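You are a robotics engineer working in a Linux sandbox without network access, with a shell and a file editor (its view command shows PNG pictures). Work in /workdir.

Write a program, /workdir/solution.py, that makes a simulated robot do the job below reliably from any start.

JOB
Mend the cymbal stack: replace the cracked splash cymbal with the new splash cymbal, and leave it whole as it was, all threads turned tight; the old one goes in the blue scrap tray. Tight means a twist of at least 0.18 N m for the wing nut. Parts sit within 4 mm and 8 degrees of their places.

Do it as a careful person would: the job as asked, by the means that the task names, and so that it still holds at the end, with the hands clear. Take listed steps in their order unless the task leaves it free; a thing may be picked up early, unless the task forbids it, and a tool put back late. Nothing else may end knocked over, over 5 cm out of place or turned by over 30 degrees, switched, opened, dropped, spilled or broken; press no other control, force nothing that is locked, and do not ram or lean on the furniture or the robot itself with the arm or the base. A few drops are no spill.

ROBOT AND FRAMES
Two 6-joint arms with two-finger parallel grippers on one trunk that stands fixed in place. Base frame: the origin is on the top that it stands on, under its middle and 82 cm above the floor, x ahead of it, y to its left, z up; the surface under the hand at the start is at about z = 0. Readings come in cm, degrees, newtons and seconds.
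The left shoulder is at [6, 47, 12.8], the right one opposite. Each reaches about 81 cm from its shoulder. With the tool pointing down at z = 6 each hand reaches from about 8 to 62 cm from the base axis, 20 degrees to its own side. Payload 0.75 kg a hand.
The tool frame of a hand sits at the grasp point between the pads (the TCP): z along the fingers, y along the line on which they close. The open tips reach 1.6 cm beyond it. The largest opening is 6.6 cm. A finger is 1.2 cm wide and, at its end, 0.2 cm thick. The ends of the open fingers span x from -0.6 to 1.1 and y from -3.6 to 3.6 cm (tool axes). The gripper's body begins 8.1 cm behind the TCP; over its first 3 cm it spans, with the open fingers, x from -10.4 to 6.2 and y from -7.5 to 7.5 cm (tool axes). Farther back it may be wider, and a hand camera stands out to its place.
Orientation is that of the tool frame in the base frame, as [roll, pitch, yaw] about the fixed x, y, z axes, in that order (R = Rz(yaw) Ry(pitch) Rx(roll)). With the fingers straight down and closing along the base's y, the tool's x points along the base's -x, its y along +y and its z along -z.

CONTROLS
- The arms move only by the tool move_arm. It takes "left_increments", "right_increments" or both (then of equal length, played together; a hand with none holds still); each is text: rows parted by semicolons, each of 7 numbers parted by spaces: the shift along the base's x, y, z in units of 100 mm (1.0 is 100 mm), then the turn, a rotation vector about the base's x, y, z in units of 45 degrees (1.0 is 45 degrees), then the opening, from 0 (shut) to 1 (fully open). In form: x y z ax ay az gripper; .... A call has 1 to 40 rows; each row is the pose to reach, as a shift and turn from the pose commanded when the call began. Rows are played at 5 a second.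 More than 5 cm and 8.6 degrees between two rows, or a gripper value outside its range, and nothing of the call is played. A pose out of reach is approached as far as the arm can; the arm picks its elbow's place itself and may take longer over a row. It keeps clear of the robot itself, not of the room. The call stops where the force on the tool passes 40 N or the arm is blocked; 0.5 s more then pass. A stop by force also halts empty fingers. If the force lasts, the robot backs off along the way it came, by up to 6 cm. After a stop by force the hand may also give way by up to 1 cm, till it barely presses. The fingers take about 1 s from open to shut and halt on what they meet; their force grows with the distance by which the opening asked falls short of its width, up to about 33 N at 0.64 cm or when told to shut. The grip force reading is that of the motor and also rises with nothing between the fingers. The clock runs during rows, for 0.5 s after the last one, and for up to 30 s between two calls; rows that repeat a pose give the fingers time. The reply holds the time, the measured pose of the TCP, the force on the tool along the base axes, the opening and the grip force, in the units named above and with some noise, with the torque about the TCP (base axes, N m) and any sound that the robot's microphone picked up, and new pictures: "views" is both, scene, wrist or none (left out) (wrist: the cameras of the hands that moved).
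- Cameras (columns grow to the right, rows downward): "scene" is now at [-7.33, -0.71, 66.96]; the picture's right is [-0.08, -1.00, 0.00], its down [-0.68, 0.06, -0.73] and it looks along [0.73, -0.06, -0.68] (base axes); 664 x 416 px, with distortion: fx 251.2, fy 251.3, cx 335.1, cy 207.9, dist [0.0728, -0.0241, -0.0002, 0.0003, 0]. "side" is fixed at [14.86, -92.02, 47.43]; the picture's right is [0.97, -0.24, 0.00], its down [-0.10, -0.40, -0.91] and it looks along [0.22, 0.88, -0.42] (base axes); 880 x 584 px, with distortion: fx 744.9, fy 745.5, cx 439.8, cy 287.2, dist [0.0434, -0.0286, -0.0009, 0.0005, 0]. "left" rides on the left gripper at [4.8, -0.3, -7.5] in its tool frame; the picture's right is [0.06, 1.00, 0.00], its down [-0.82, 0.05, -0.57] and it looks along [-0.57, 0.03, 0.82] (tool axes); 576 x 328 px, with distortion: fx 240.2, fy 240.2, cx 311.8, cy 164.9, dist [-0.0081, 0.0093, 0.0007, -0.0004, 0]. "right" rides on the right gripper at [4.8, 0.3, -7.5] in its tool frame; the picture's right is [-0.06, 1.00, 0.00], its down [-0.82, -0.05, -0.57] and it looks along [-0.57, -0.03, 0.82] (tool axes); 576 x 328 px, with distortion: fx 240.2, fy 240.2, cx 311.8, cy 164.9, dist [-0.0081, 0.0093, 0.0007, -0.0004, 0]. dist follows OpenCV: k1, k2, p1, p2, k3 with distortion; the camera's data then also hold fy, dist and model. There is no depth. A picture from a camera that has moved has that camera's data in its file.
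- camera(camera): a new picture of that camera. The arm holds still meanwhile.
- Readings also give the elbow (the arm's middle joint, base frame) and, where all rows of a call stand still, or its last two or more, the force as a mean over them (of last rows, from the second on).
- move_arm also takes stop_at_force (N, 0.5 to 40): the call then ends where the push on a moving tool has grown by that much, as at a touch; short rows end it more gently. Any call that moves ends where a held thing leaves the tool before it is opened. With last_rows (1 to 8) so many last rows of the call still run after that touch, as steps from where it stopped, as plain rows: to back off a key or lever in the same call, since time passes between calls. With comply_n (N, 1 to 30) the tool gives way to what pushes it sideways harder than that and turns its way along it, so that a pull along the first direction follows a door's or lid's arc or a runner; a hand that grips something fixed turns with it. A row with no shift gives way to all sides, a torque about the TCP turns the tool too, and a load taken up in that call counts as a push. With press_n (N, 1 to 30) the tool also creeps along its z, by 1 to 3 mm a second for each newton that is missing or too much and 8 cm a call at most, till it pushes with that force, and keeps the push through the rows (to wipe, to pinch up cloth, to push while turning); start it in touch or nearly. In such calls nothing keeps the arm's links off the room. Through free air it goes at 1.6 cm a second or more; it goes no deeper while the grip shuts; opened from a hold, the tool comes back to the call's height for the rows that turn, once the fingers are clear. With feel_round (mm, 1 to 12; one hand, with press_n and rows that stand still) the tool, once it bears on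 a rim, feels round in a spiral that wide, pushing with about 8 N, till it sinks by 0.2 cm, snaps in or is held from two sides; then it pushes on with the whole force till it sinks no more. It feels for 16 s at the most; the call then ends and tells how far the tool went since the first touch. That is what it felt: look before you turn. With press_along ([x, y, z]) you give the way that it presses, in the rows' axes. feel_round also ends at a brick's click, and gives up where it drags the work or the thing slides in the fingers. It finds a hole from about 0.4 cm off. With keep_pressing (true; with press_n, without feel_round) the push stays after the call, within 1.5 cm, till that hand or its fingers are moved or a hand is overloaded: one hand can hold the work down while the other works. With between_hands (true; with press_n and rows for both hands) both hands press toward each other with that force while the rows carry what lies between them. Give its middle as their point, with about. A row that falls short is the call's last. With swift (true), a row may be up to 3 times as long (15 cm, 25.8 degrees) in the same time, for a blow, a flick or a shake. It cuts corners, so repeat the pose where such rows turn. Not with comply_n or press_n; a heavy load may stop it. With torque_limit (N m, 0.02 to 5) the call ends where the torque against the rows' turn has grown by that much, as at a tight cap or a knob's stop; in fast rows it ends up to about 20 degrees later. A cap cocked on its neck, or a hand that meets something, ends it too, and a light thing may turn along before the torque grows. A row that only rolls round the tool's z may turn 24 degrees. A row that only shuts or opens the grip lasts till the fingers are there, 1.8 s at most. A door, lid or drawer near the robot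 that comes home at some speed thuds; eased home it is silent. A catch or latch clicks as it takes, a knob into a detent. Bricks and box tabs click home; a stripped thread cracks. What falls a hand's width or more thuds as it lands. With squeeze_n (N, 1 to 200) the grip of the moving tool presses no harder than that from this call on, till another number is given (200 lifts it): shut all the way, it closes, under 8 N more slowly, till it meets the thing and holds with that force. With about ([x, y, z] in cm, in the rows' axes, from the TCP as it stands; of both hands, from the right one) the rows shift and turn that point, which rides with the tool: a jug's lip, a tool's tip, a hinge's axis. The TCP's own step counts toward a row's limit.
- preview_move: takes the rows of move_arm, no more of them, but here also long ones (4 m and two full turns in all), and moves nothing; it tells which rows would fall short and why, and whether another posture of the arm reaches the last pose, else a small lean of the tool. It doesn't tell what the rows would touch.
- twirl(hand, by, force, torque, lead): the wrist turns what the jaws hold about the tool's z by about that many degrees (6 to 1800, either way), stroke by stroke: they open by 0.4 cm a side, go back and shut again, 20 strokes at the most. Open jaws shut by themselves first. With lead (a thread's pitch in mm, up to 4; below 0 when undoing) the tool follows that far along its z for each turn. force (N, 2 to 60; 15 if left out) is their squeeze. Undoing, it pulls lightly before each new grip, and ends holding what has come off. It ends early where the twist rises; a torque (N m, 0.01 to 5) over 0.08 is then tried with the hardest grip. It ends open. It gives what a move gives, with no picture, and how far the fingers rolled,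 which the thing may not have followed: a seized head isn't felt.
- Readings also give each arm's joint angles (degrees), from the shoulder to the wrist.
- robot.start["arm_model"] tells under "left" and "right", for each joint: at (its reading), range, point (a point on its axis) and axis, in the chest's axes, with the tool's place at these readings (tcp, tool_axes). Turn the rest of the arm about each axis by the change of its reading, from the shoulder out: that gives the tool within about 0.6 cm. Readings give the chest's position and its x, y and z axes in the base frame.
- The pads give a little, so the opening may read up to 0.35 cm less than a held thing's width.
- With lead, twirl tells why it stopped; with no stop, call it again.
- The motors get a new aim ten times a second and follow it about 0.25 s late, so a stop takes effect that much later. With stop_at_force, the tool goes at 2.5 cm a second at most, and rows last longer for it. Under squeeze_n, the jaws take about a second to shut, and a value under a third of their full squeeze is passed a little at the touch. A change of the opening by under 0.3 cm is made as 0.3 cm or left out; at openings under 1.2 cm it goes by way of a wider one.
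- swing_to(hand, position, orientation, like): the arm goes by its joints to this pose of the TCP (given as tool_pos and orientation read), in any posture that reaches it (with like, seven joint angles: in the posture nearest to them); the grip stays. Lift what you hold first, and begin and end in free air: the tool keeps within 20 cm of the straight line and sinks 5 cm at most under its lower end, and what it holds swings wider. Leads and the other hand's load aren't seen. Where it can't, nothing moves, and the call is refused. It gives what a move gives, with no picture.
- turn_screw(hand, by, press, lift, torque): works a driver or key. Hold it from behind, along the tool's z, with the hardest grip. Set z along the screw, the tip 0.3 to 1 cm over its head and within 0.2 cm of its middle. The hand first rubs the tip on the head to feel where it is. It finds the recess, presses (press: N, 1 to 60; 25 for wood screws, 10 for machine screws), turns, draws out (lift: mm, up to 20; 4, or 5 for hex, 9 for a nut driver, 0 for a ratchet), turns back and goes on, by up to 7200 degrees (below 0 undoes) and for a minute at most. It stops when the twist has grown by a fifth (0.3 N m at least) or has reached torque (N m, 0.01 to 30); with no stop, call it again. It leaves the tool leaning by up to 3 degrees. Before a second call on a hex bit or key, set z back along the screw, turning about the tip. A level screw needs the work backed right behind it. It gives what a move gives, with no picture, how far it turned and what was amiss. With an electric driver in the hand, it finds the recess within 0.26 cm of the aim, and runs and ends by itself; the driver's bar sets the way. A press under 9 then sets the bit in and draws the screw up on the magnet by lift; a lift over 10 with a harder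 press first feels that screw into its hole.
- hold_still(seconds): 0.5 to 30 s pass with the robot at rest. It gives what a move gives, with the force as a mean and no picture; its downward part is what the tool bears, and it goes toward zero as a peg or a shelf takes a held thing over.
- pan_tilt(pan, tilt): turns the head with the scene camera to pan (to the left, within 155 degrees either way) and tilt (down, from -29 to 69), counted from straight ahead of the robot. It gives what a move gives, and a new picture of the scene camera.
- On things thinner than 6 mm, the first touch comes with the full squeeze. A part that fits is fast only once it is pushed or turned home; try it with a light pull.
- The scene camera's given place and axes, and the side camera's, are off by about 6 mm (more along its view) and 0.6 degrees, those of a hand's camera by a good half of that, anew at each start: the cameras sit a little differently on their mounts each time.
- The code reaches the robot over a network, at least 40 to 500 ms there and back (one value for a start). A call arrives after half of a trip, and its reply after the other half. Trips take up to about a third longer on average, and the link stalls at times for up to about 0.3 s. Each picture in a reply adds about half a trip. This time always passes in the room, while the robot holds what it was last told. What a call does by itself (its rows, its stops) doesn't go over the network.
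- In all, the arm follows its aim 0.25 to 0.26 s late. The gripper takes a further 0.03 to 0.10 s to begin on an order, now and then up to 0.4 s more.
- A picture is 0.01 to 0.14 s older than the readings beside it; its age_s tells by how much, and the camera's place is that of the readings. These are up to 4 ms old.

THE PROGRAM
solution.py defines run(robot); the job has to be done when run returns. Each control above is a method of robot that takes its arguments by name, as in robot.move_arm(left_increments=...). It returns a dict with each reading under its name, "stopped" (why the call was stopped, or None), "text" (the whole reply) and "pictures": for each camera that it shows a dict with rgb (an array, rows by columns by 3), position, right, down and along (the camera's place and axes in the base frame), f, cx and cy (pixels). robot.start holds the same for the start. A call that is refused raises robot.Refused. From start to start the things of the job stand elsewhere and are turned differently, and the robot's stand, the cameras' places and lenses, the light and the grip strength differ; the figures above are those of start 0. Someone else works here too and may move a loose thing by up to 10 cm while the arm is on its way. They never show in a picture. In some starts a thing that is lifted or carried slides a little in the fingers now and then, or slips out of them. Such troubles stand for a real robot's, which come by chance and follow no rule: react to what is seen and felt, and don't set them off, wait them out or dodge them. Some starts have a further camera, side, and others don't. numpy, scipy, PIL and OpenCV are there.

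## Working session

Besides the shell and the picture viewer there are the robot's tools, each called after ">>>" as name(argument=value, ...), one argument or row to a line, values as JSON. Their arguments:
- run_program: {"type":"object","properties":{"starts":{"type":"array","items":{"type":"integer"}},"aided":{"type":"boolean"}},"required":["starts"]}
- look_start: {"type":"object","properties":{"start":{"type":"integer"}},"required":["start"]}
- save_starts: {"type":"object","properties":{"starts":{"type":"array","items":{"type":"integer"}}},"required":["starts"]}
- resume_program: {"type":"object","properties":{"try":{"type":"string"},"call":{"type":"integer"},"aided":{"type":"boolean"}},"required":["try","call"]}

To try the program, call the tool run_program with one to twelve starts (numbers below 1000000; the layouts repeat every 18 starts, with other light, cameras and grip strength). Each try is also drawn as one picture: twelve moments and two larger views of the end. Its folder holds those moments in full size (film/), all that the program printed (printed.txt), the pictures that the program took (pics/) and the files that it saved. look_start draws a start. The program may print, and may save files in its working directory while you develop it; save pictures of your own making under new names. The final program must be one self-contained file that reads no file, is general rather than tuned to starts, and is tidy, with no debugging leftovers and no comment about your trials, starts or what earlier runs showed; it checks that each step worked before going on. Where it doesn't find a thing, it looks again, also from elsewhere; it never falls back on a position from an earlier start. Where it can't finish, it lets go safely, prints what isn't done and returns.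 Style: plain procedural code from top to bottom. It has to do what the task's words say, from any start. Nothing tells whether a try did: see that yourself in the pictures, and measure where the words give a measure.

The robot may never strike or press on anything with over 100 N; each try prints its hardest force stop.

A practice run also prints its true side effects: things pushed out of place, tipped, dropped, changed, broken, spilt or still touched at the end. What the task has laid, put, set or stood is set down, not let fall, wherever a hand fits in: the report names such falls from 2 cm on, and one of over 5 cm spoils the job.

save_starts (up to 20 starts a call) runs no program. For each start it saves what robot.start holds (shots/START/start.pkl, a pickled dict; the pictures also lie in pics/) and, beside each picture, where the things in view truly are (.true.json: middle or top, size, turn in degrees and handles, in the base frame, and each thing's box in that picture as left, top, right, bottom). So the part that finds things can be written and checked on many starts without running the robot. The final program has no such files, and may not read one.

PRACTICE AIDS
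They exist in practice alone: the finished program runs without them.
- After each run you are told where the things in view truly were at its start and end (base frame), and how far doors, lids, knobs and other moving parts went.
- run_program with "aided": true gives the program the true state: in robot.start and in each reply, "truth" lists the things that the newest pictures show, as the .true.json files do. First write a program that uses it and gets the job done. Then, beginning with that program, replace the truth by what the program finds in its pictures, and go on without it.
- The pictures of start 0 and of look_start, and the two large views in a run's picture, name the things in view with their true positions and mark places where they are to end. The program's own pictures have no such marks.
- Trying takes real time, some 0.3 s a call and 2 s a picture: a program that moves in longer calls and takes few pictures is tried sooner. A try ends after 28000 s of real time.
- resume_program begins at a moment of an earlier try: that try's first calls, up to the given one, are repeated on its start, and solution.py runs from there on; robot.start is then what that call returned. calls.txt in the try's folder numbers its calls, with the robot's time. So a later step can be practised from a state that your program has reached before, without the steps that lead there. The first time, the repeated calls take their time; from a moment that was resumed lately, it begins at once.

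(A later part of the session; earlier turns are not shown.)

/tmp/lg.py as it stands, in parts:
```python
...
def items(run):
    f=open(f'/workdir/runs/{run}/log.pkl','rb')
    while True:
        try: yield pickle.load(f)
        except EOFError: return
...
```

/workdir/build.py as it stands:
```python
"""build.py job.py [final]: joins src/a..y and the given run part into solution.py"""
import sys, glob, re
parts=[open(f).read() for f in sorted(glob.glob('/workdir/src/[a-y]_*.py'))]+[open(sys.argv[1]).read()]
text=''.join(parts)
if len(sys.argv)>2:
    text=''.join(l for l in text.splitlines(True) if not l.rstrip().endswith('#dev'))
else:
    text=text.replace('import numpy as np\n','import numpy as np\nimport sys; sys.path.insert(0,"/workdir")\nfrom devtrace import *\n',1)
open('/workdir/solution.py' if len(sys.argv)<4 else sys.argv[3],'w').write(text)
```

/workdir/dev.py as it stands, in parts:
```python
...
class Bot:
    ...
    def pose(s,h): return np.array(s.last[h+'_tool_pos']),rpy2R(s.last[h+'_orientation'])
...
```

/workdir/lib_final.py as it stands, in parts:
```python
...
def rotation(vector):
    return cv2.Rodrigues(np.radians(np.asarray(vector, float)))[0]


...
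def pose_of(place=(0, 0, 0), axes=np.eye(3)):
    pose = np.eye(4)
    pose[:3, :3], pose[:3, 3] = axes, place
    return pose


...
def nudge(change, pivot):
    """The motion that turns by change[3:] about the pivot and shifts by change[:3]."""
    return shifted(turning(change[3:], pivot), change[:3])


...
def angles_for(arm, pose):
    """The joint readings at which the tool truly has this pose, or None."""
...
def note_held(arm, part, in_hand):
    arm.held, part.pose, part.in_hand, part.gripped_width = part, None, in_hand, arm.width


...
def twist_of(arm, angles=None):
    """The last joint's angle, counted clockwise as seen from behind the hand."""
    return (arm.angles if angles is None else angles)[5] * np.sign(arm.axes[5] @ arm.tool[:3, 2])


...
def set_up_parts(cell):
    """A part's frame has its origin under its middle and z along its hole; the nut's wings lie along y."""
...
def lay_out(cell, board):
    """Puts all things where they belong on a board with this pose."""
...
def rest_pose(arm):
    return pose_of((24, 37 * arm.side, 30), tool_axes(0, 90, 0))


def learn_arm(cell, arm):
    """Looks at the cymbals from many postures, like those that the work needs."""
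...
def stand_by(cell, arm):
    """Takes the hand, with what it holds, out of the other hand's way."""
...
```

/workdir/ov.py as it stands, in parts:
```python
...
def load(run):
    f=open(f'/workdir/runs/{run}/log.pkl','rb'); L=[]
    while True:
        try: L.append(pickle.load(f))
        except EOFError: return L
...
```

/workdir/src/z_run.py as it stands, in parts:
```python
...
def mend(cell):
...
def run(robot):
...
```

>>> run_program(
  starts=[100,101,102,103,104,105,106,107,108,109,110,111],
)

```text
start 100: the program ran to its end; ended at 1076 s after 498 calls; force stops 0; side effects: none; picture: runs/062_start100/film.png
truly, at the start (base frame, cm): new splash cymbal middle [34.3, 21.0, 5.4], turned -90.0 degrees; bell cymbal middle [33.3, -5.0, 10.0], turned -90.0 degrees; wing nut middle [33.3, -5.0, 12.4], turned -90.0 degrees; cracked splash cymbal middle [33.3, -5.0, 7.2], turned -90.0 degrees; scrap top [30.8, -30.0, 1.2], turned -90.0 degrees; cymbal stand middle [33.3, -5.0, 6.9], turned -90.0 degrees; cymbal board middle [30.8, -5.5, 3.8], turned -90.0 degrees; blue scrap tray middle [30.8, -30.0, 2.2], turned -90.0 degrees; cymbal leaflet middle [56.6, -2.9, 13.3], turned -91.0 degrees
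truly, at the end (base frame, cm): new splash cymbal middle [33.2, -4.9, 7.2], turned -93.0 degrees; thick felt middle [33.3, -5.0, 9.5], turned -167.0 degrees; bell cymbal middle [33.4, -5.1, 10.0], turned -155.0 degrees; wing nut middle [33.3, -5.0, 12.3], turned 57.0 degrees; cracked splash cymbal middle [32.2, -29.4, 2.4], turned -73.0 degrees; scrap top [30.9, -30.0, 1.2], turned -90.0 degrees; blue scrap tray middle [30.9, -30.0, 2.2], turned -90.0 degrees; cymbal stand middle [33.3, -5.0, 6.9], turned -90.0 degrees; cymbal board middle [30.8, -5.5, 3.8], turned -90.0 degrees
Setback: the wing nut is not where it was.
Done: the new splash is on the stack, the wing nut is tight, the cracked splash is in the tray.

start 101: the program ran to its end; ended at 1046 s after 491 calls; force stops 0; side effects: none; picture: runs/062_start101/film.png
truly, at the start (base frame, cm): new splash cymbal middle [29.3, 26.0, 5.4], turned -90.0 degrees; bell cymbal middle [28.3, 0.0, 10.0], turned -90.0 degrees; wing nut middle [28.3, 0.0, 12.4], turned -90.0 degrees; cracked splash cymbal middle [28.3, 0.0, 7.2], turned -90.0 degrees; scrap top [25.8, -25.0, 1.2], turned -90.0 degrees; cymbal leaflet middle [52.2, -3.4, 13.3], turned -87.0 degrees; cymbal stand middle [28.3, 0.0, 6.9], turned -90.0 degrees; cymbal board middle [25.8, -0.5, 3.8], turned -90.0 degrees; blue scrap tray middle [25.8, -25.0, 2.2], turned -90.0 degrees
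truly, at the end (base frame, cm): new splash cymbal middle [28.3, 0.1, 7.2], turned -85.0 degrees; bell cymbal middle [28.4, -0.1, 10.0], turned -101.0 degrees; wing nut middle [28.3, 0.0, 12.3], turned -177.0 degrees; cracked splash cymbal middle [27.3, -24.0, 2.4], turned -70.0 degrees; scrap top [25.8, -25.0, 1.2], turned -90.0 degrees; blue scrap tray middle [25.8, -25.0, 2.2], turned -90.0 degrees
Done: the new splash is on the stack, the wing nut is tight, the cracked splash is in the tray.

start 102: the program ran to its end; ended at 1062 s after 483 calls; force stops 0; side effects: none; picture: runs/062_start102/film.png
truly, at the start (base frame, cm): new splash cymbal middle [29.3, 26.0, 5.4], turned -90.0 degrees; bell cymbal middle [28.3, 0.0, 10.0], turned -90.0 degrees; wing nut middle [28.3, 0.0, 12.4], turned -90.0 degrees; cracked splash cymbal middle [28.3, 0.0, 7.2], turned -90.0 degrees; scrap top [25.8, -25.0, 1.2], turned -90.0 degrees; cymbal stand middle [28.3, 0.0, 6.9], turned -90.0 degrees; blue scrap tray middle [25.8, -25.0, 2.2], turned -90.0 degrees; cymbal leaflet middle [51.9, 0.5, 13.3], turned -91.0 degrees; cymbal board middle [25.8, -0.5, 3.8], turned -90.0 degrees
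truly, at the end (base frame, cm): new splash cymbal middle [28.2, 0.2, 7.2], turned -85.0 degrees; bell cymbal middle [28.1, 0.0, 10.0], turned -96.0 degrees; wing nut middle [28.3, 0.0, 12.3], turned 114.0 degrees; cracked splash cymbal middle [27.3, -25.8, 2.4], turned -55.0 degrees; scrap top [25.8, -25.0, 1.2], turned -90.0 degrees; blue scrap tray middle [25.8, -25.0, 2.2], turned -90.0 degrees
Done: the new splash is on the stack, the wing nut is tight, the cracked splash is in the tray.

start 103: the program ran to its end; ended at 1133 s after 496 calls; force stops 0; side effects: none; picture: runs/062_start103/film.png
truly, at the start (base frame, cm): new splash cymbal middle [29.3, 26.0, 5.4], turned -90.0 degrees; bell cymbal middle [28.3, 0.0, 10.0], turned -90.0 degrees; wing nut middle [28.3, 0.0, 12.4], turned -90.0 degrees; cracked splash cymbal middle [28.3, 0.0, 7.2], turned -90.0 degrees; scrap top [25.8, -25.0, 1.2], turned -90.0 degrees; cymbal stand middle [28.3, 0.0, 6.9], turned -90.0 degrees; blue scrap tray middle [25.8, -25.0, 2.2], turned -90.0 degrees; cymbal leaflet middle [52.6, -4.7, 13.3], turned -92.0 degrees; cymbal board middle [25.8, -0.5, 3.8], turned -90.0 degrees
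truly, at the end (base frame, cm): new splash cymbal middle [28.3, 0.1, 7.2], turned -76.0 degrees; bell cymbal middle [28.2, 0.0, 10.0], turned -105.0 degrees; wing nut middle [28.3, 0.0, 12.3], turned 119.0 degrees; cracked splash cymbal middle [27.2, -24.7, 2.4], turned -61.0 degrees; scrap top [25.8, -25.0, 1.2], turned -90.0 degrees; blue scrap tray middle [25.8, -25.0, 2.2], turned -90.0 degrees
Done: the new splash is on the stack, the wing nut is tight, the cracked splash is in the tray.

start 104: the program ran to its end; ended at 1152 s after 469 calls; force stops 0; side effects: none; picture: runs/062_start104/film.png
truly, at the start (base frame, cm): new splash cymbal middle [34.3, 31.0, 5.4], turned -90.0 degrees; bell cymbal middle [33.3, 5.0, 10.0], turned -90.0 degrees; wing nut middle [33.3, 5.0, 12.4], turned -90.0 degrees; cracked splash cymbal middle [33.3, 5.0, 7.2], turned -90.0 degrees; scrap top [30.8, -20.0, 1.2], turned -90.0 degrees; blue scrap tray middle [30.8, -20.0, 2.2], turned -90.0 degrees; cymbal stand middle [33.3, 5.0, 6.9], turned -90.0 degrees; cymbal board middle [30.8, 4.5, 3.8], turned -90.0 degrees; cymbal leaflet middle [57.3, 10.3, 13.3], turned -89.0 degrees
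truly, at the end (base frame, cm): new splash cymbal middle [33.2, 5.2, 7.2], turned -101.0 degrees; bell cymbal middle [33.2, 5.1, 10.0], turned -107.0 degrees; wing nut middle [33.3, 5.1, 12.3], turned 79.0 degrees; cracked splash cymbal middle [32.3, -20.2, 2.4], turned -53.0 degrees; scrap top [30.8, -20.0, 1.2], turned -90.0 degrees; blue scrap tray middle [30.8, -20.0, 2.2], turned -90.0 degrees; cymbal stand middle [33.3, 5.1, 6.9], turned -90.0 degrees; cymbal board middle [30.8, 4.5, 3.8], turned -90.0 degrees
Done: the new splash is on the stack, the wing nut is tight, the cracked splash is in the tray.

start 105: the program ran to its end; ended at 1074 s after 477 calls; force stops 0; side effects: none; picture: runs/062_start105/film.png
truly, at the start (base frame, cm): new splash cymbal middle [39.3, 21.0, 5.4], turned -90.0 degrees; bell cymbal middle [38.3, -5.0, 10.0], turned -90.0 degrees; wing nut middle [38.3, -5.0, 12.4], turned -90.0 degrees; cracked splash cymbal middle [38.3, -5.0, 7.2], turned -90.0 degrees; scrap top [35.8, -30.0, 1.2], turned -90.0 degrees; cymbal stand middle [38.3, -5.0, 6.9], turned -90.0 degrees; blue scrap tray middle [35.8, -30.0, 2.2], turned -90.0 degrees; cymbal board middle [35.8, -5.5, 3.8], turned -90.0 degrees; cymbal leaflet middle [63.4, 2.6, 13.3], turned -90.0 degrees
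truly, at the end (base frame, cm): new splash cymbal middle [38.2, -4.8, 7.2], turned -59.0 degrees; thick felt middle [38.3, -4.9, 9.5], turned -165.0 degrees; bell cymbal middle [38.3, -4.9, 10.0], turned -128.0 degrees; wing nut middle [38.3, -5.0, 12.3], turned 60.0 degrees; cracked splash cymbal middle [37.2, -31.2, 2.4], turned -51.0 degrees; scrap top [35.8, -30.0, 1.2], turned -90.0 degrees; blue scrap tray middle [35.8, -30.0, 2.2], turned -90.0 degrees; cymbal stand middle [38.3, -5.0, 6.9], turned -90.0 degrees
Done: the new splash is on the stack, the wing nut is tight, the cracked splash is in the tray.

start 106: the program ran to its end; ended at 990 s after 446 calls; force stops 0; side effects: none; picture: runs/062_start106/film.png
truly, at the start (base frame, cm): new splash cymbal middle [34.3, 21.0, 5.4], turned -90.0 degrees; bell cymbal middle [33.3, -5.0, 10.0], turned -90.0 degrees; wing nut middle [33.3, -5.0, 12.4], turned -90.0 degrees; cracked splash cymbal middle [33.3, -5.0, 7.2], turned -90.0 degrees; scrap top [30.8, -30.0, 1.2], turned -90.0 degrees; cymbal stand middle [33.3, -5.0, 6.9], turned -90.0 degrees; cymbal board middle [30.8, -5.5, 3.8], turned -90.0 degrees; cymbal leaflet middle [57.7, -3.8, 13.3], turned -92.0 degrees; blue scrap tray middle [30.8, -30.0, 2.2], turned -90.0 degrees
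truly, at the end (base frame, cm): new splash cymbal middle [33.3, -4.8, 7.2], turned -122.0 degrees; thick felt middle [33.3, -4.9, 9.5], turned -174.0 degrees; bell cymbal middle [33.2, -5.0, 10.0], turned -152.0 degrees; wing nut middle [33.3, -4.9, 12.3], turned 55.0 degrees; cracked splash cymbal middle [29.5, -29.6, 2.4], turned -110.0 degrees; scrap top [30.8, -30.0, 1.2], turned -90.0 degrees; blue scrap tray middle [30.8, -30.0, 2.2], turned -90.0 degrees; cymbal stand middle [33.3, -4.9, 6.9], turned -90.0 degrees; cymbal board middle [30.8, -5.5, 3.8], turned -90.0 degrees
Done: the new splash is on the stack, the wing nut is tight, the cracked splash is in the tray.

start 107: the program ran to its end; ended at 523 s after 228 calls; force stops 0; side effects: cy bell is still touched; cy cracked is still touched; picture: runs/062_start107/film.png
truly, at the start (base frame, cm): new splash cymbal middle [34.3, 31.0, 5.4], turned -90.0 degrees; bell cymbal middle [33.3, 5.0, 10.0], turned -90.0 degrees; wing nut middle [33.3, 5.0, 12.4], turned -90.0 degrees; cracked splash cymbal middle [33.3, 5.0, 7.2], turned -90.0 degrees; scrap top [30.8, -20.0, 1.2], turned -90.0 degrees; cymbal stand middle [33.3, 5.0, 6.9], turned -90.0 degrees; cymbal board middle [30.8, 4.5, 3.8], turned -90.0 degrees; blue scrap tray middle [30.8, -20.0, 2.2], turned -90.0 degrees; cymbal leaflet middle [56.4, 4.1, 13.3], turned -90.0 degrees
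truly, at the end (base frame, cm): thin felt middle [33.3, 4.9, 7.6], turned -87.0 degrees; new splash cymbal middle [34.3, 31.0, 5.4], turned -90.0 degrees; thick felt middle [20.3, 6.0, 2.0], turned -153.0 degrees; bell cymbal middle [30.3, 32.1, 23.1], turned 0.0 degrees; wing nut middle [20.4, -2.0, 2.2], turned 143.0 degrees; cracked splash cymbal middle [30.0, -32.4, 22.6], turned -149.0 degrees; scrap top [30.8, -20.0, 1.2], turned -90.0 degrees; blue scrap tray middle [30.8, -20.0, 2.2], turned -90.0 degrees; cymbal stand middle [33.3, 5.0, 6.9], turned -90.0 degrees; cymbal board middle [30.8, 4.5, 3.8], turned -90.0 degrees
Setback: the right arm has no room for the next move.
Setback: the right arm has no room for the next move.
Setback: the right arm has no room for the next move.
Setback: the right arm has no room for the next move.
Setback: the right arm has no room for the next move.
Setback: the right arm has no room for the next move.
Setback: the right arm has no room for the next move.
Setback: the right arm has no room for the next move.
Setback: the right arm has no room for the next move.
Setback: the right arm has no room for the next move.
Setback: the right arm has no room for the next move.
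Setback: the right arm has no room for the next move.
Setback: the right arm has no room for the next move.
Setback: the right arm has no room for the next move.
Setback: the right arm has no room for the next move.
Setback: the right arm has no room for the next move.
Setback: the left arm has no room for the next move.
Setback: the left arm has no room for the next move.
Setback: the left arm has no room for the next move.
Setback: the right arm has no room for the next move.
Setback: the right arm has no room for the next move.
Setback: the right arm has no room for the next move.
Stopped, because too many steps went wrong. Not done: the new splash is not on the rod; the red felt is not on the rod; the bell cymbal is not on the rod; the wing nut is not on the rod; the cracked splash is not in the scrap tray; the wing nut is not tight.

start 108: the program ran to its end; ended at 954 s after 455 calls; force stops 0; side effects: none; picture: runs/062_start108/film.png
truly, at the start (base frame, cm): new splash cymbal middle [39.3, 16.0, 5.4], turned -90.0 degrees; bell cymbal middle [38.3, -10.0, 10.0], turned -90.0 degrees; wing nut middle [38.3, -10.0, 12.4], turned -90.0 degrees; cracked splash cymbal middle [38.3, -10.0, 7.2], turned -90.0 degrees; scrap top [35.8, -35.0, 1.2], turned -90.0 degrees; blue scrap tray middle [35.8, -35.0, 2.2], turned -90.0 degrees; cymbal stand middle [38.3, -10.0, 6.9], turned -90.0 degrees; cymbal board middle [35.8, -10.5, 3.8], turned -90.0 degrees; cymbal leaflet middle [61.7, -15.8, 13.3], turned -88.0 degrees
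truly, at the end (base frame, cm): new splash cymbal middle [38.3, -9.8, 7.2], turned -71.0 degrees; thick felt middle [38.4, -9.9, 9.5], turned -166.0 degrees; bell cymbal middle [38.3, -9.9, 10.0], turned 179.0 degrees; wing nut middle [38.3, -9.9, 12.3], turned -133.0 degrees; cracked splash cymbal middle [37.3, -36.2, 2.4], turned -57.0 degrees; scrap top [35.8, -35.0, 1.2], turned -90.0 degrees; blue scrap tray middle [35.8, -35.0, 2.2], turned -90.0 degrees; cymbal stand middle [38.3, -9.9, 6.9], turned -90.0 degrees; cymbal board middle [35.8, -10.5, 3.8], turned -90.0 degrees
Done: the new splash is on the stack, the wing nut is tight, the cracked splash is in the tray.

start 109: the program ran to its end; ended at 1124 s after 483 calls; force stops 0; side effects: none; picture: runs/062_start109/film.png
truly, at the start (base frame, cm): new splash cymbal middle [39.3, 36.0, 5.4], turned -90.0 degrees; bell cymbal middle [38.3, 10.0, 10.0], turned -90.0 degrees; wing nut middle [38.3, 10.0, 12.4], turned -90.0 degrees; cracked splash cymbal middle [38.3, 10.0, 7.2], turned -90.0 degrees; scrap top [35.8, -15.0, 1.2], turned -90.0 degrees; cymbal stand middle [38.3, 10.0, 6.9], turned -90.0 degrees; blue scrap tray middle [35.8, -15.0, 2.2], turned -90.0 degrees; cymbal board middle [35.8, 9.5, 3.8], turned -90.0 degrees; cymbal leaflet middle [62.7, 6.3, 13.3], turned -89.0 degrees
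truly, at the end (base frame, cm): new splash cymbal middle [38.2, 10.1, 7.2], turned -41.0 degrees; bell cymbal middle [38.2, 10.1, 10.0], turned -117.0 degrees; wing nut middle [38.3, 10.0, 12.3], turned 134.0 degrees; cracked splash cymbal middle [34.2, -15.7, 2.4], turned -126.0 degrees; scrap top [35.8, -15.0, 1.2], turned -90.0 degrees; blue scrap tray middle [35.8, -15.0, 2.2], turned -90.0 degrees; cymbal stand middle [38.3, 10.0, 6.9], turned -90.0 degrees; cymbal board middle [35.8, 9.5, 3.8], turned -90.0 degrees
Done: the new splash is on the stack, the wing nut is tight, the cracked splash is in the tray.

start 110: the program ran to its end; ended at 993 s after 468 calls; force stops 0; side effects: none; picture: runs/062_start110/film.png
truly, at the start (base frame, cm): new splash cymbal middle [29.3, 26.0, 5.4], turned -90.0 degrees; bell cymbal middle [28.3, 0.0, 10.0], turned -90.0 degrees; wing nut middle [28.3, 0.0, 12.4], turned -90.0 degrees; cracked splash cymbal middle [28.3, 0.0, 7.2], turned -90.0 degrees; scrap top [25.8, -25.0, 1.2], turned -90.0 degrees; blue scrap tray middle [25.8, -25.0, 2.2], turned -90.0 degrees; cymbal stand middle [28.3, 0.0, 6.9], turned -90.0 degrees; cymbal leaflet middle [52.1, -0.6, 13.3], turned -90.0 degrees; cymbal board middle [25.8, -0.5, 3.8], turned -90.0 degrees
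truly, at the end (base frame, cm): new splash cymbal middle [28.2, 0.2, 7.2], turned -75.0 degrees; bell cymbal middle [28.2, 0.0, 10.0], turned -106.0 degrees; wing nut middle [28.3, 0.1, 12.3], turned 117.0 degrees; cracked splash cymbal middle [26.6, -23.9, 2.4], turned -71.0 degrees; scrap top [25.8, -25.0, 1.2], turned -90.0 degrees; blue scrap tray middle [25.8, -25.0, 2.2], turned -90.0 degrees
Done: the new splash is on the stack, the wing nut is tight, the cracked splash is in the tray.

start 111: the program ran to its end; ended at 1022 s after 454 calls; force stops 0; side effects: none; picture: runs/062_start111/film.png
truly, at the start (base frame, cm): new splash cymbal middle [39.3, 21.0, 5.4], turned -90.0 degrees; bell cymbal middle [38.3, -5.0, 10.0], turned -90.0 degrees; wing nut middle [38.3, -5.0, 12.4], turned -90.0 degrees; cracked splash cymbal middle [38.3, -5.0, 7.2], turned -90.0 degrees; scrap top [35.8, -30.0, 1.2], turned -90.0 degrees; cymbal stand middle [38.3, -5.0, 6.9], turned -90.0 degrees; blue scrap tray middle [35.8, -30.0, 2.2], turned -90.0 degrees; cymbal board middle [35.8, -5.5, 3.8], turned -90.0 degrees; cymbal leaflet middle [62.1, -7.3, 13.3], turned -87.0 degrees
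truly, at the end (base frame, cm): new splash cymbal middle [38.2, -4.9, 7.2], turned -109.0 degrees; thick felt middle [38.3, -4.9, 9.5], turned -170.0 degrees; bell cymbal middle [38.2, -5.0, 10.0], turned -128.0 degrees; wing nut middle [38.3, -5.0, 12.3], turned 76.0 degrees; cracked splash cymbal middle [34.4, -29.6, 2.4], turned -118.0 degrees; scrap top [35.8, -30.0, 1.2], turned -90.0 degrees; blue scrap tray middle [35.8, -30.0, 2.2], turned -90.0 degrees; cymbal stand middle [38.3, -5.0, 6.9], turned -90.0 degrees
Done: the new splash is on the stack, the wing nut is tight, the cracked splash is in the tray.
```

```bash
cd /workdir && cp solution.py old/final_062.py; cat > ks.py <<'EOF'
# offline kinematic simulation of the planners (no physics, no pictures)
import sys,glob,pickle,subprocess,traceback,io,contextlib,collections,time,numpy as np
from types import SimpleNamespace
subprocess.run('python build.py src/z_run.py final /workdir/lib_final.py',shell=True)
import lib_final as L
np.set_printoptions(precision=2,suppress=True,linewidth=200)
BASE=sorted(glob.glob('runs/058_start*/c_6[0-9]_*.pkl')+glob.glob('runs/058_start*/c_5[0-9]_*.pkl'))
LAYOUTS=[(28.3,0),(38.3,-10),(38.3,10),(38.3,-5),(33.3,-5),(33.3,5)]
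class Refused(Exception): pass
LOG=[]; RNG=None; SLIDE=0
def caller(k=2):
    f=sys._getframe(k); return f.f_code.co_name
def play(cell,arm,path,opening=None):
    arm.angles=arm.command=np.array(path[-1]); arm.in_step=True
    if opening is not None:
        arm.opening=opening
        if not arm.held: arm.width=6.6*opening
def settle(cell,arm,pose,*a):
    q=L.angles_for(arm,pose)
    if q is not None: play(cell,arm,[q])
    return True
def set_fingers(cell,arm,opening,**k):
    arm.opening=opening; arm.width=6.6*opening if opening>0 or caller()!='grip_wings' else 5.1
def take_hold(cell,arm,part,in_hand,widths):
    arm.opening=0; arm.width=np.mean(widths); L.note_held(arm,part,in_hand); return True
def roll_hand(cell,arm,angle,*a,**k):
    arm.angles=arm.command=arm.angles+np.eye(6)[5]*L.twist_of(arm,[angle]*6)
def see_held(cell,arm):
    if SLIDE and RNG.uniform()<SLIDE:
        p=arm.held; d=RNG.normal(size=3)*[.5,0,.5,][:3]
        p.in_hand=L.nudge(np.r_[d,0,RNG.normal()*6,0],(0,0,.6))@p.in_hand
    return True
real_best=L.best_plan
def best_plan(cell,arm,plans,enough=2.5):
    who=caller(); who+=':'+(arm.held.name.split()[0] if arm.held else getattr(sys._getframe(1).f_locals.get('part'),'name','-').split()[0]); t=time.process_time()
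    try: p=real_best(cell,arm,plans,enough)
    except L.Missed: LOG.append((who,0,time.process_time()-t)); raise
    LOG.append((who,p.room,time.process_time()-t)); return p
def fit_part(cell,view,part,guesses,*a,**k): return SimpleNamespace(good=True,pose=guesses[0].copy())
def stub():
    L.play,L.settle,L.set_fingers,L.take_hold,L.roll_hand,L.see_held,L.best_plan,L.fit_part=play,settle,set_fingers,take_hold,roll_hand,see_held,best_plan,fit_part
    L.look=lambda *a:None; L.see_tray=lambda c:0.0; L.get_in_step=lambda c,a:None; L.brace=lambda *a:None
    L.nut_is_firm=lambda c,a:(set_fingers(c,a,1.0),c.nut.pose[2,3]<10.93)[1]
    L.learn_from=lambda c,a,v:a.sightings.append(0)
def make(seed,place=None,yaw=0,scale=1.0):
    global RNG; RNG=rng=np.random.default_rng(seed)
    d=pickle.load(open(BASE[seed%len(BASE)],'rb'))[1]; cell=SimpleNamespace(**d); cell.robot=SimpleNamespace(Refused=Refused); cell.setbacks=0
    L.set_up_parts(cell)
    place=LAYOUTS[seed%6] if place is None else place
    L.lay_out(cell,L.pose_of((*(np.array(place)+rng.normal(size=2)*.5),0),L.rotation(L.UP*(yaw+rng.normal()*.6))))
    for a in cell.arms.values():
        a.errors=rng.normal(size=17)*L.ERROR_SIZE*scale; a.held=None; a.opening=1.0; a.width=6.6; play(cell,a,[L.angles_for(a,L.rest_pose(a))])
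    return cell,place
def job(args):
    global SLIDE
    seed,mode=args; stub(); LOG.clear(); SLIDE=.25 if 's' in mode else 0
    r=np.random.default_rng(seed+999)
    cell,place=make(seed) if 'w' not in mode else make(seed,(r.uniform(27,40),r.uniform(-11,11)),r.uniform(-5,5))
    out=io.StringIO(); end='done'
    with contextlib.redirect_stdout(out):
        try:
            for a in cell.arms.values(): a.sightings=[]; L.learn_arm(cell,a); L.stand_by(cell,a); LOG.append(('learn',len(a.sightings),0))
            L.mend(cell)
        except (L.Unfinished,L.Missed) as e: end=str(e)
        except Exception: end=traceback.format_exc()
    return seed,place,end,list(LOG),out.getvalue()
if __name__=='__main__':
    from multiprocessing import Pool
    n=int(sys.argv[1]); mode=sys.argv[2] if len(sys.argv)>2 else ''
    res=Pool(2).map(job,[(s,mode) for s in range(n)],1)
    by=collections.defaultdict(list)
    for seed,place,end,log,out in res:
        if end!='done' or out: print(seed,np.array(place),end,dict(collections.Counter(out.splitlines())),[w for w,r,t in log if r==0][:1])
        for w,r,t in log[:40]: by[w].append((r,t))
    for w,v in by.items(): v=np.array(v); print('%-24s n %3d room'%(w,len(v)),np.percentile(v[:,0],[0,2,10,50]),'cpu max %.1f'%v[:,1].max())
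EOF
time python ks.py 24
```

```text
13 [ 38.3 -10. ] too many steps went wrong {'Setback: the left arm has no room for the next move.': 16} ['put_on_rod:red']
learn                    n  48 room [10. 10. 10. 10.] cpu max 0.0
park:wing                n  24 room [2.24 2.25 2.27 2.43] cpu max 0.1
pick_cymbal:bell         n  24 room [1.56 1.58 1.76 1.88] cpu max 0.3
stand_by:bell            n  48 room [3.27 3.34 3.61 4.2 ] cpu max 0.0
pick_small:red           n  48 room [2.26 2.26 2.68 3.2 ] cpu max 0.2
park:red                 n  24 room [0.84 0.99 1.21 3.65] cpu max 0.1
pick_cymbal:cracked      n  24 room [3.19 3.19 3.19 3.19] cpu max 0.0
lay_in_tray:cracked      n  24 room [1.54 1.54 1.54 1.54] cpu max 0.1
hand_over:bell           n  24 room [6.72 6.87 7.08 7.38] cpu max 0.0
pick_cymbal:new          n  24 room [1.38 1.38 1.38 1.38] cpu max 0.3
put_on_rod:new           n  24 room [2.16 2.19 2.28 2.38] cpu max 0.1
put_on_rod:red           n  39 room [0.   0.   0.   5.88] cpu max 0.0
put_on_rod:bell          n  23 room [2.12 2.12 2.12 2.68] cpu max 0.1
pick_small:wing          n  23 room [2.5  2.51 2.67 3.2 ] cpu max 0.0
put_on_rod:wing          n  23 room [8.85 8.85 8.85 8.85] cpu max 0.0
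real	0m55.228s
user	1m47.394s
sys	0m0.145s
```

```bash
cd /workdir && ./mk; time python ks.py 120 s
```

```text
0 [28.3  0. ] done {'Setback: the bell cymbal did not go over the rod.': 1} []
1 [ 38.3 -10. ] done {'Setback: the new splash did not go over the rod.': 1} []
7 [ 38.3 -10. ] done {'Setback: the wing nut did not go over the rod.': 1} []
8 [38.3 10. ] done {'Setback: the bell cymbal did not go over the rod.': 1} []
9 [38.3 -5. ] too many steps went wrong {'Setback: the right arm has no room for the next move.': 16} ['park:red']
13 [ 38.3 -10. ] too many steps went wrong {'Setback: the left arm has no room for the next move.': 16} ['put_on_rod:red']
14 [38.3 10. ] done {'Setback: the new splash did not go over the rod.': 1} []
15 [38.3 -5. ] too many steps went wrong {'Setback: the right arm has no room for the next move.': 16} ['park:red']
16 [33.3 -5. ] done {'Setback: the red felt did not go over the rod.': 1} []
19 [ 38.3 -10. ] done {'Setback: the red felt did not go over the rod.': 1} []
20 [38.3 10. ] done {'Setback: the bell cymbal did not go over the rod.': 1} []
21 [38.3 -5. ] done {'Setback: the new splash did not go over the rod.': 1} []
25 [ 38.3 -10. ] too many steps went wrong {'Setback: the new splash did not go over the rod.': 1, 'Setback: the left arm has no room for the next move.': 15} ['put_on_rod:red']
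26 [38.3 10. ] done {'Setback: the wing nut did not go over the rod.': 1} []
27 [38.3 -5. ] done {'Setback: the new splash did not go over the rod.': 1, 'Setback: the right arm cannot follow a line that the step needs.': 1} []
29 [33.3  5. ] done {'Setback: the new splash did not go over the rod.': 1, 'Setback: the bell cymbal did not go over the rod.': 1} []
31 [ 38.3 -10. ] too many steps went wrong {'Setback: the left arm has no room for the next move.': 16} ['put_on_rod:red']
34 [33.3 -5. ] done {'Setback: the red felt did not go over the rod.': 1} []
37 [ 38.3 -10. ] done {'Setback: the bell cymbal did not go over the rod.': 1} []
41 [33.3  5. ] done {'Setback: the red felt did not go over the rod.': 1} []
42 [28.3  0. ] done {'Setback: the left arm cannot follow a line that the step needs.': 1} []
45 [38.3 -5. ] too many steps went wrong {'Setback: the right arm has no room for the next move.': 16} ['park:wing']
46 [33.3 -5. ] done {'Setback: the red felt did not go over the rod.': 1} []
47 [33.3  5. ] done {'Setback: the bell cymbal did not go over the rod.': 1} []
48 [28.3  0. ] done {'Setback: the new splash did not go over the rod.': 1} []
52 [33.3 -5. ] done {'Setback: the red felt did not go over the rod.': 1} []
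54 [28.3  0. ] too many steps went wrong {'Setback: the right arm has no room for the next move.': 16} ['park:red']
55 [ 38.3 -10. ] too many steps went wrong {'Setback: the left arm has no room for the next move.': 16} ['put_on_rod:red']
57 [38.3 -5. ] too many steps went wrong {'Setback: the right arm has no room for the next move.': 16} ['park:red']
58 [33.3 -5. ] done {'Setback: the new splash did not go over the rod.': 1} []
59 [33.3  5. ] done {'Setback: the new splash did not go over the rod.': 1} []
60 [28.3  0. ] done {'Setback: the red felt did not go over the rod.': 2, 'Setback: the bell cymbal did not go over the rod.': 1} []
62 [38.3 10. ] done {'Setback: the new splash did not go over the rod.': 1} []
63 [38.3 -5. ] done {'Setback: the new splash did not go over the rod.': 1} []
65 [33.3  5. ] done {'Setback: the red felt did not go over the rod.': 1} []
66 [28.3  0. ] done {'Setback: the bell cymbal did not go over the rod.': 1} []
67 [ 38.3 -10. ] done {'Setback: the new splash did not go over the rod.': 1, 'Setback: the red felt did not go over the rod.': 1} []
68 [38.3 10. ] done {'Setback: the bell cymbal did not go over the rod.': 1} []
69 [38.3 -5. ] done {'Setback: the red felt did not go over the rod.': 1, 'Setback: the bell cymbal did not go over the rod.': 2} []
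70 [33.3 -5. ] done {'Setback: the red felt did not go over the rod.': 2} []
71 [33.3  5. ] too many steps went wrong {'Setback: the right arm has no room for the next move.': 16} ['park:red']
72 [28.3  0. ] done {'Setback: the new splash did not go over the rod.': 2, 'Setback: the wing nut did not go over the rod.': 2} []
74 [38.3 10. ] done {'Setback: the bell cymbal did not go over the rod.': 1} []
75 [38.3 -5. ] done {'Setback: the bell cymbal did not go over the rod.': 1} []
76 [33.3 -5. ] done {'Setback: the wing nut did not go over the rod.': 1} []
77 [33.3  5. ] done {'Setback: the red felt did not go over the rod.': 1} []
80 [38.3 10. ] done {'Setback: the bell cymbal did not go over the rod.': 1} []
81 [38.3 -5. ] done {'Setback: the wing nut did not go over the rod.': 1} []
82 [33.3 -5. ] done {'Setback: the red felt did not go over the rod.': 1} []
85 [ 38.3 -10. ] too many steps went wrong {'Setback: the left arm has no room for the next move.': 16} ['put_on_rod:red']
91 [ 38.3 -10. ] done {'Setback: the new splash did not go over the rod.': 1} []
93 [38.3 -5. ] done {'Setback: the red felt did not go over the rod.': 1, 'Setback: the bell cymbal did not go over the rod.': 3} []
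96 [28.3  0. ] done {'Setback: the red felt did not go over the rod.': 1} []
97 [ 38.3 -10. ] done {'Setback: the wing nut did not go over the rod.': 2} []
100 [33.3 -5. ] done {'Setback: the new splash did not go over the rod.': 1} []
102 [28.3  0. ] done {'Setback: the wing nut did not go over the rod.': 1} []
103 [ 38.3 -10. ] done {'Setback: the new splash did not go over the rod.': 1} []
104 [38.3 10. ] done {'Setback: the new splash did not go over the rod.': 1} []
105 [38.3 -5. ] done {'Setback: the bell cymbal did not go over the rod.': 1, 'Setback: the wing nut did not go over the rod.': 1} []
106 [33.3 -5. ] done {'Setback: the new splash did not go over the rod.': 2} []
107 [33.3  5. ] done {'Setback: the wing nut did not go over the rod.': 1} []
108 [28.3  0. ] done {'Setback: the red felt did not go over the rod.': 2, 'Setback: the wing nut did not go over the rod.': 1} []
109 [ 38.3 -10. ] too many steps went wrong {'Setback: the left arm cannot follow a line that the step needs.': 1, 'Setback: the left arm has no room for the next move.': 15} ['put_on_rod:red']
113 [33.3  5. ] done {'Setback: the red felt did not go over the rod.': 1} []
115 [ 38.3 -10. ] too many steps went wrong {'Setback: the left arm has no room for the next move.': 16} ['put_on_rod:red']
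116 [38.3 10. ] done {'Setback: the wing nut did not go over the rod.': 1} []
119 [33.3  5. ] done {'Setback: the new splash did not go over the rod.': 1} []
learn                    n 240 room [10. 10. 10. 10.] cpu max 0.0
park:wing                n 135 room [0.   0.   0.   2.42] cpu max 0.1
pick_cymbal:bell         n 119 room [1.56 1.57 1.61 1.89] cpu max 0.3
stand_by:bell            n 233 room [3.18 3.29 3.69 4.38] cpu max 0.0
pick_small:red           n 233 room [2.24 2.31 2.68 3.2 ] cpu max 0.2
park:red                 n 194 room [0.   0.   0.   1.96] cpu max 0.1
pick_cymbal:cracked      n 114 room [3.19 3.19 3.19 3.19] cpu max 0.0
lay_in_tray:cracked      n 114 room [1.36 1.39 1.5  1.54] cpu max 0.1
hand_over:bell           n 114 room [5.85 6.74 7.04 7.39] cpu max 0.0
pick_cymbal:new          n 114 room [1.38 1.38 1.38 1.38] cpu max 0.3
put_on_rod:new           n 135 room [1.81 2.09 2.22 2.37] cpu max 0.1
put_on_rod:red           n 238 room [0.   0.   0.   5.43] cpu max 0.0
put_on_rod:bell          n 125 room [2.09 2.12 2.12 2.69] cpu max 0.1
pick_small:wing          n 107 room [1.86 2.36 2.53 3.2 ] cpu max 0.0
put_on_rod:wing          n 120 room [5.53 7.73 8.43 8.85] cpu max 0.0
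real	4m21.617s
user	8m38.160s
sys	0m0.179s
```

>>> run_program(
  starts=[107,100],
  aided=true,
)

```text
start 107: the program ran to its end; ended at 526 s after 223 calls; force stops 0; side effects: cy bell is still touched; cy cracked is still touched; picture: runs/063_start107/film.png
truly, at the start (base frame, cm): new splash cymbal middle [34.3, 31.0, 5.4], turned -90.0 degrees; bell cymbal middle [33.3, 5.0, 10.0], turned -90.0 degrees; wing nut middle [33.3, 5.0, 12.4], turned -90.0 degrees; cracked splash cymbal middle [33.3, 5.0, 7.2], turned -90.0 degrees; scrap top [30.8, -20.0, 1.2], turned -90.0 degrees; cymbal stand middle [33.3, 5.0, 6.9], turned -90.0 degrees; cymbal board middle [30.8, 4.5, 3.8], turned -90.0 degrees; blue scrap tray middle [30.8, -20.0, 2.2], turned -90.0 degrees; cymbal leaflet middle [56.4, 4.1, 13.3], turned -90.0 degrees
truly, at the end (base frame, cm): thin felt middle [33.3, 4.9, 7.6], turned -89.0 degrees; new splash cymbal middle [34.3, 31.0, 5.4], turned -90.0 degrees; thick felt middle [20.3, 5.9, 2.0], turned -155.0 degrees; bell cymbal middle [30.7, 32.5, 23.0], turned 6.0 degrees; wing nut middle [20.4, -2.1, 2.2], turned 150.0 degrees; cracked splash cymbal middle [30.5, -32.3, 22.8], turned -150.0 degrees; scrap top [30.8, -20.0, 1.2], turned -90.0 degrees; blue scrap tray middle [30.8, -20.0, 2.2], turned -90.0 degrees; cymbal stand middle [33.3, 5.0, 6.9], turned -90.0 degrees; cymbal board middle [30.8, 4.5, 3.8], turned -90.0 degrees
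Setback: the right arm has no room for the next move.
Setback: the right arm has no room for the next move.
Setback: the right arm has no room for the next move.
Setback: the right arm has no room for the next move.
Setback: the right arm has no room for the next move.
Setback: the right arm has no room for the next move.
Setback: the right arm has no room for the next move.
Setback: the right arm has no room for the next move.
Setback: the right arm has no room for the next move.
Setback: the right arm has no room for the next move.
Setback: the right arm has no room for the next move.
Setback: the right arm has no room for the next move.
Setback: the right arm has no room for the next move.
Setback: the right arm has no room for the next move.
Setback: the right arm has no room for the next move.
Setback: the right arm has no room for the next move.
Setback: the left arm has no room for the next move.
Setback: the left arm has no room for the next move.
Setback: the left arm has no room for the next move.
Setback: the right arm has no room for the next move.
Setback: the right arm has no room for the next move.
Setback: the right arm has no room for the next move.
Stopped, because too many steps went wrong. Not done: the new splash is not on the rod; the red felt is not on the rod; the bell cymbal is not on the rod; the wing nut is not on the rod; the cracked splash is not in the scrap tray; the wing nut is not tight.

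start 100: the program ran to its end; ended at 972 s after 455 calls; force stops 0; side effects: none; picture: runs/063_start100/film.png
truly, at the start (base frame, cm): new splash cymbal middle [34.3, 21.0, 5.4], turned -90.0 degrees; bell cymbal middle [33.3, -5.0, 10.0], turned -90.0 degrees; wing nut middle [33.3, -5.0, 12.4], turned -90.0 degrees; cracked splash cymbal middle [33.3, -5.0, 7.2], turned -90.0 degrees; scrap top [30.8, -30.0, 1.2], turned -90.0 degrees; cymbal stand middle [33.3, -5.0, 6.9], turned -90.0 degrees; cymbal board middle [30.8, -5.5, 3.8], turned -90.0 degrees; blue scrap tray middle [30.8, -30.0, 2.2], turned -90.0 degrees; cymbal leaflet middle [56.6, -2.9, 13.3], turned -91.0 degrees
truly, at the end (base frame, cm): new splash cymbal middle [33.2, -4.9, 7.2], turned -92.0 degrees; thick felt middle [33.2, -5.0, 9.5], turned -170.0 degrees; bell cymbal middle [33.2, -5.1, 10.0], turned -154.0 degrees; wing nut middle [33.3, -5.0, 12.3], turned 60.0 degrees; cracked splash cymbal middle [32.2, -30.1, 2.4], turned -66.0 degrees; scrap top [30.9, -30.0, 1.2], turned -90.0 degrees; blue scrap tray middle [30.9, -30.0, 2.2], turned -90.0 degrees; cymbal stand middle [33.3, -5.0, 6.9], turned -90.0 degrees; cymbal board middle [30.8, -5.5, 3.8], turned -90.0 degrees
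Done: the new splash is on the stack, the wing nut is tight, the cracked splash is in the tray.
```

```bash
cd /workdir; ./tr 063_start107 "errors|STEP|MISSED|NOTE|held change|tray|plan|fit" 200 | awk 'NR<=2{print} /STEP ..cracked.\] lost .. held ..bell., None/{c++} c>=1' | head -30
```

```text
35 t92 errors [-0.67  0.27  0.04  1.37  0.32  0.73 -0.85 -0.07 -0.02 -0.13 -0.24 -0.09 -0.33  0.15  0.16 -0.36  0.02]
61 t157 errors [ 0.27  0.1  -0.11 -0.2  -0.39  2.25 -0.68 -0.17 -0.08 -0.14 -0.11 -0.8   0.19  0.46 -0.29  0.37  0.04]
183 t466 STEP ['cracked'] lost [] held ['bell', None]
183 t466 plan right {'room': (3.191384680374619), 'azimuth': 90, 'pitch': 18, 'roll': 90}
185 t475 fit cracked [-0.06 -0.14  6.27] [-0.11  0.44  0.32] share=0.87 n=72 miss=0.33
185 t475 NOTE again cracked true [0.  0.  7.3] tilt 0 yaw -90.00 err [-0.05 -0.14  0.09]
190 t490 STEP [] lost [] held ['bell', 'cracked']
191 t490 fit cracked [ 0.03 -1.05 12.58] [-28.12   2.06  -1.94] share=0.96 n=130 miss=0.16
191 t490 NOTE held cracked true [ 0.  -0.5 13.6] tilt 29 yaw -91.00 err [ 0.08 -0.03 -0.03]
191 t490 held change [-0.38 -1.07 -0.06  7.21 -2.21  1.26]
192 t490 tray [-0.04  0.02  0.   -0.    0.    0.15] share=0.86 n=120
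192 t490 plan right {'room': 0.6}
192 t490 MISSED the right arm has no room for the next move
192 t490 STEP [] lost [] held ['bell', 'cracked']
193 t490 fit cracked [ 0.03 -1.02 12.68] [-28.21   2.06  -1.86] share=0.97 n=131 miss=0.17
193 t490 NOTE held cracked true [ 0.1 -0.5 13.7] tilt 28 yaw -91.00 err [-0.02  0.01 -0.03]
193 t490 held change [ 0.    0.11  0.02  0.09  0.08 -0.  ]
194 t490 tray [-0.01 -0.    0.   -0.    0.   -0.04] share=0.86 n=120
194 t490 plan right {'room': 0.6}
194 t490 MISSED the right arm has no room for the next move
194 t490 STEP [] lost [] held ['bell', 'cracked']
195 t490 fit cracked [ 0.05 -1.01 12.8 ] [-28.08   2.06  -1.88] share=0.97 n=131 miss=0.18
195 t490 NOTE held cracked true [ 0.1 -0.5 13.8] tilt 28 yaw -91.00 err [ 0.    0.02 -0.01]
195 t490 held change [-0.02  0.12 -0.01 -0.13 -0.01 -0.  ]
196 t490 tray [ 0.    0.    0.   -0.    0.   -0.01] share=0.86 n=121
196 t490 plan right {'room': 0.6}
196 t490 MISSED the right arm has no room for the next move
196 t490 STEP [] lost [] held ['bell', 'cracked']
197 t490 fit cracked [ 0.06 -1.   12.9 ] [-27.88   2.03  -1.85] share=0.99 n=133 miss=0.16
197 t490 NOTE held cracked true [ 0.1 -0.5 13.9] tilt 28 yaw -91.00 err [ 0.01  0.02 -0.01]
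```

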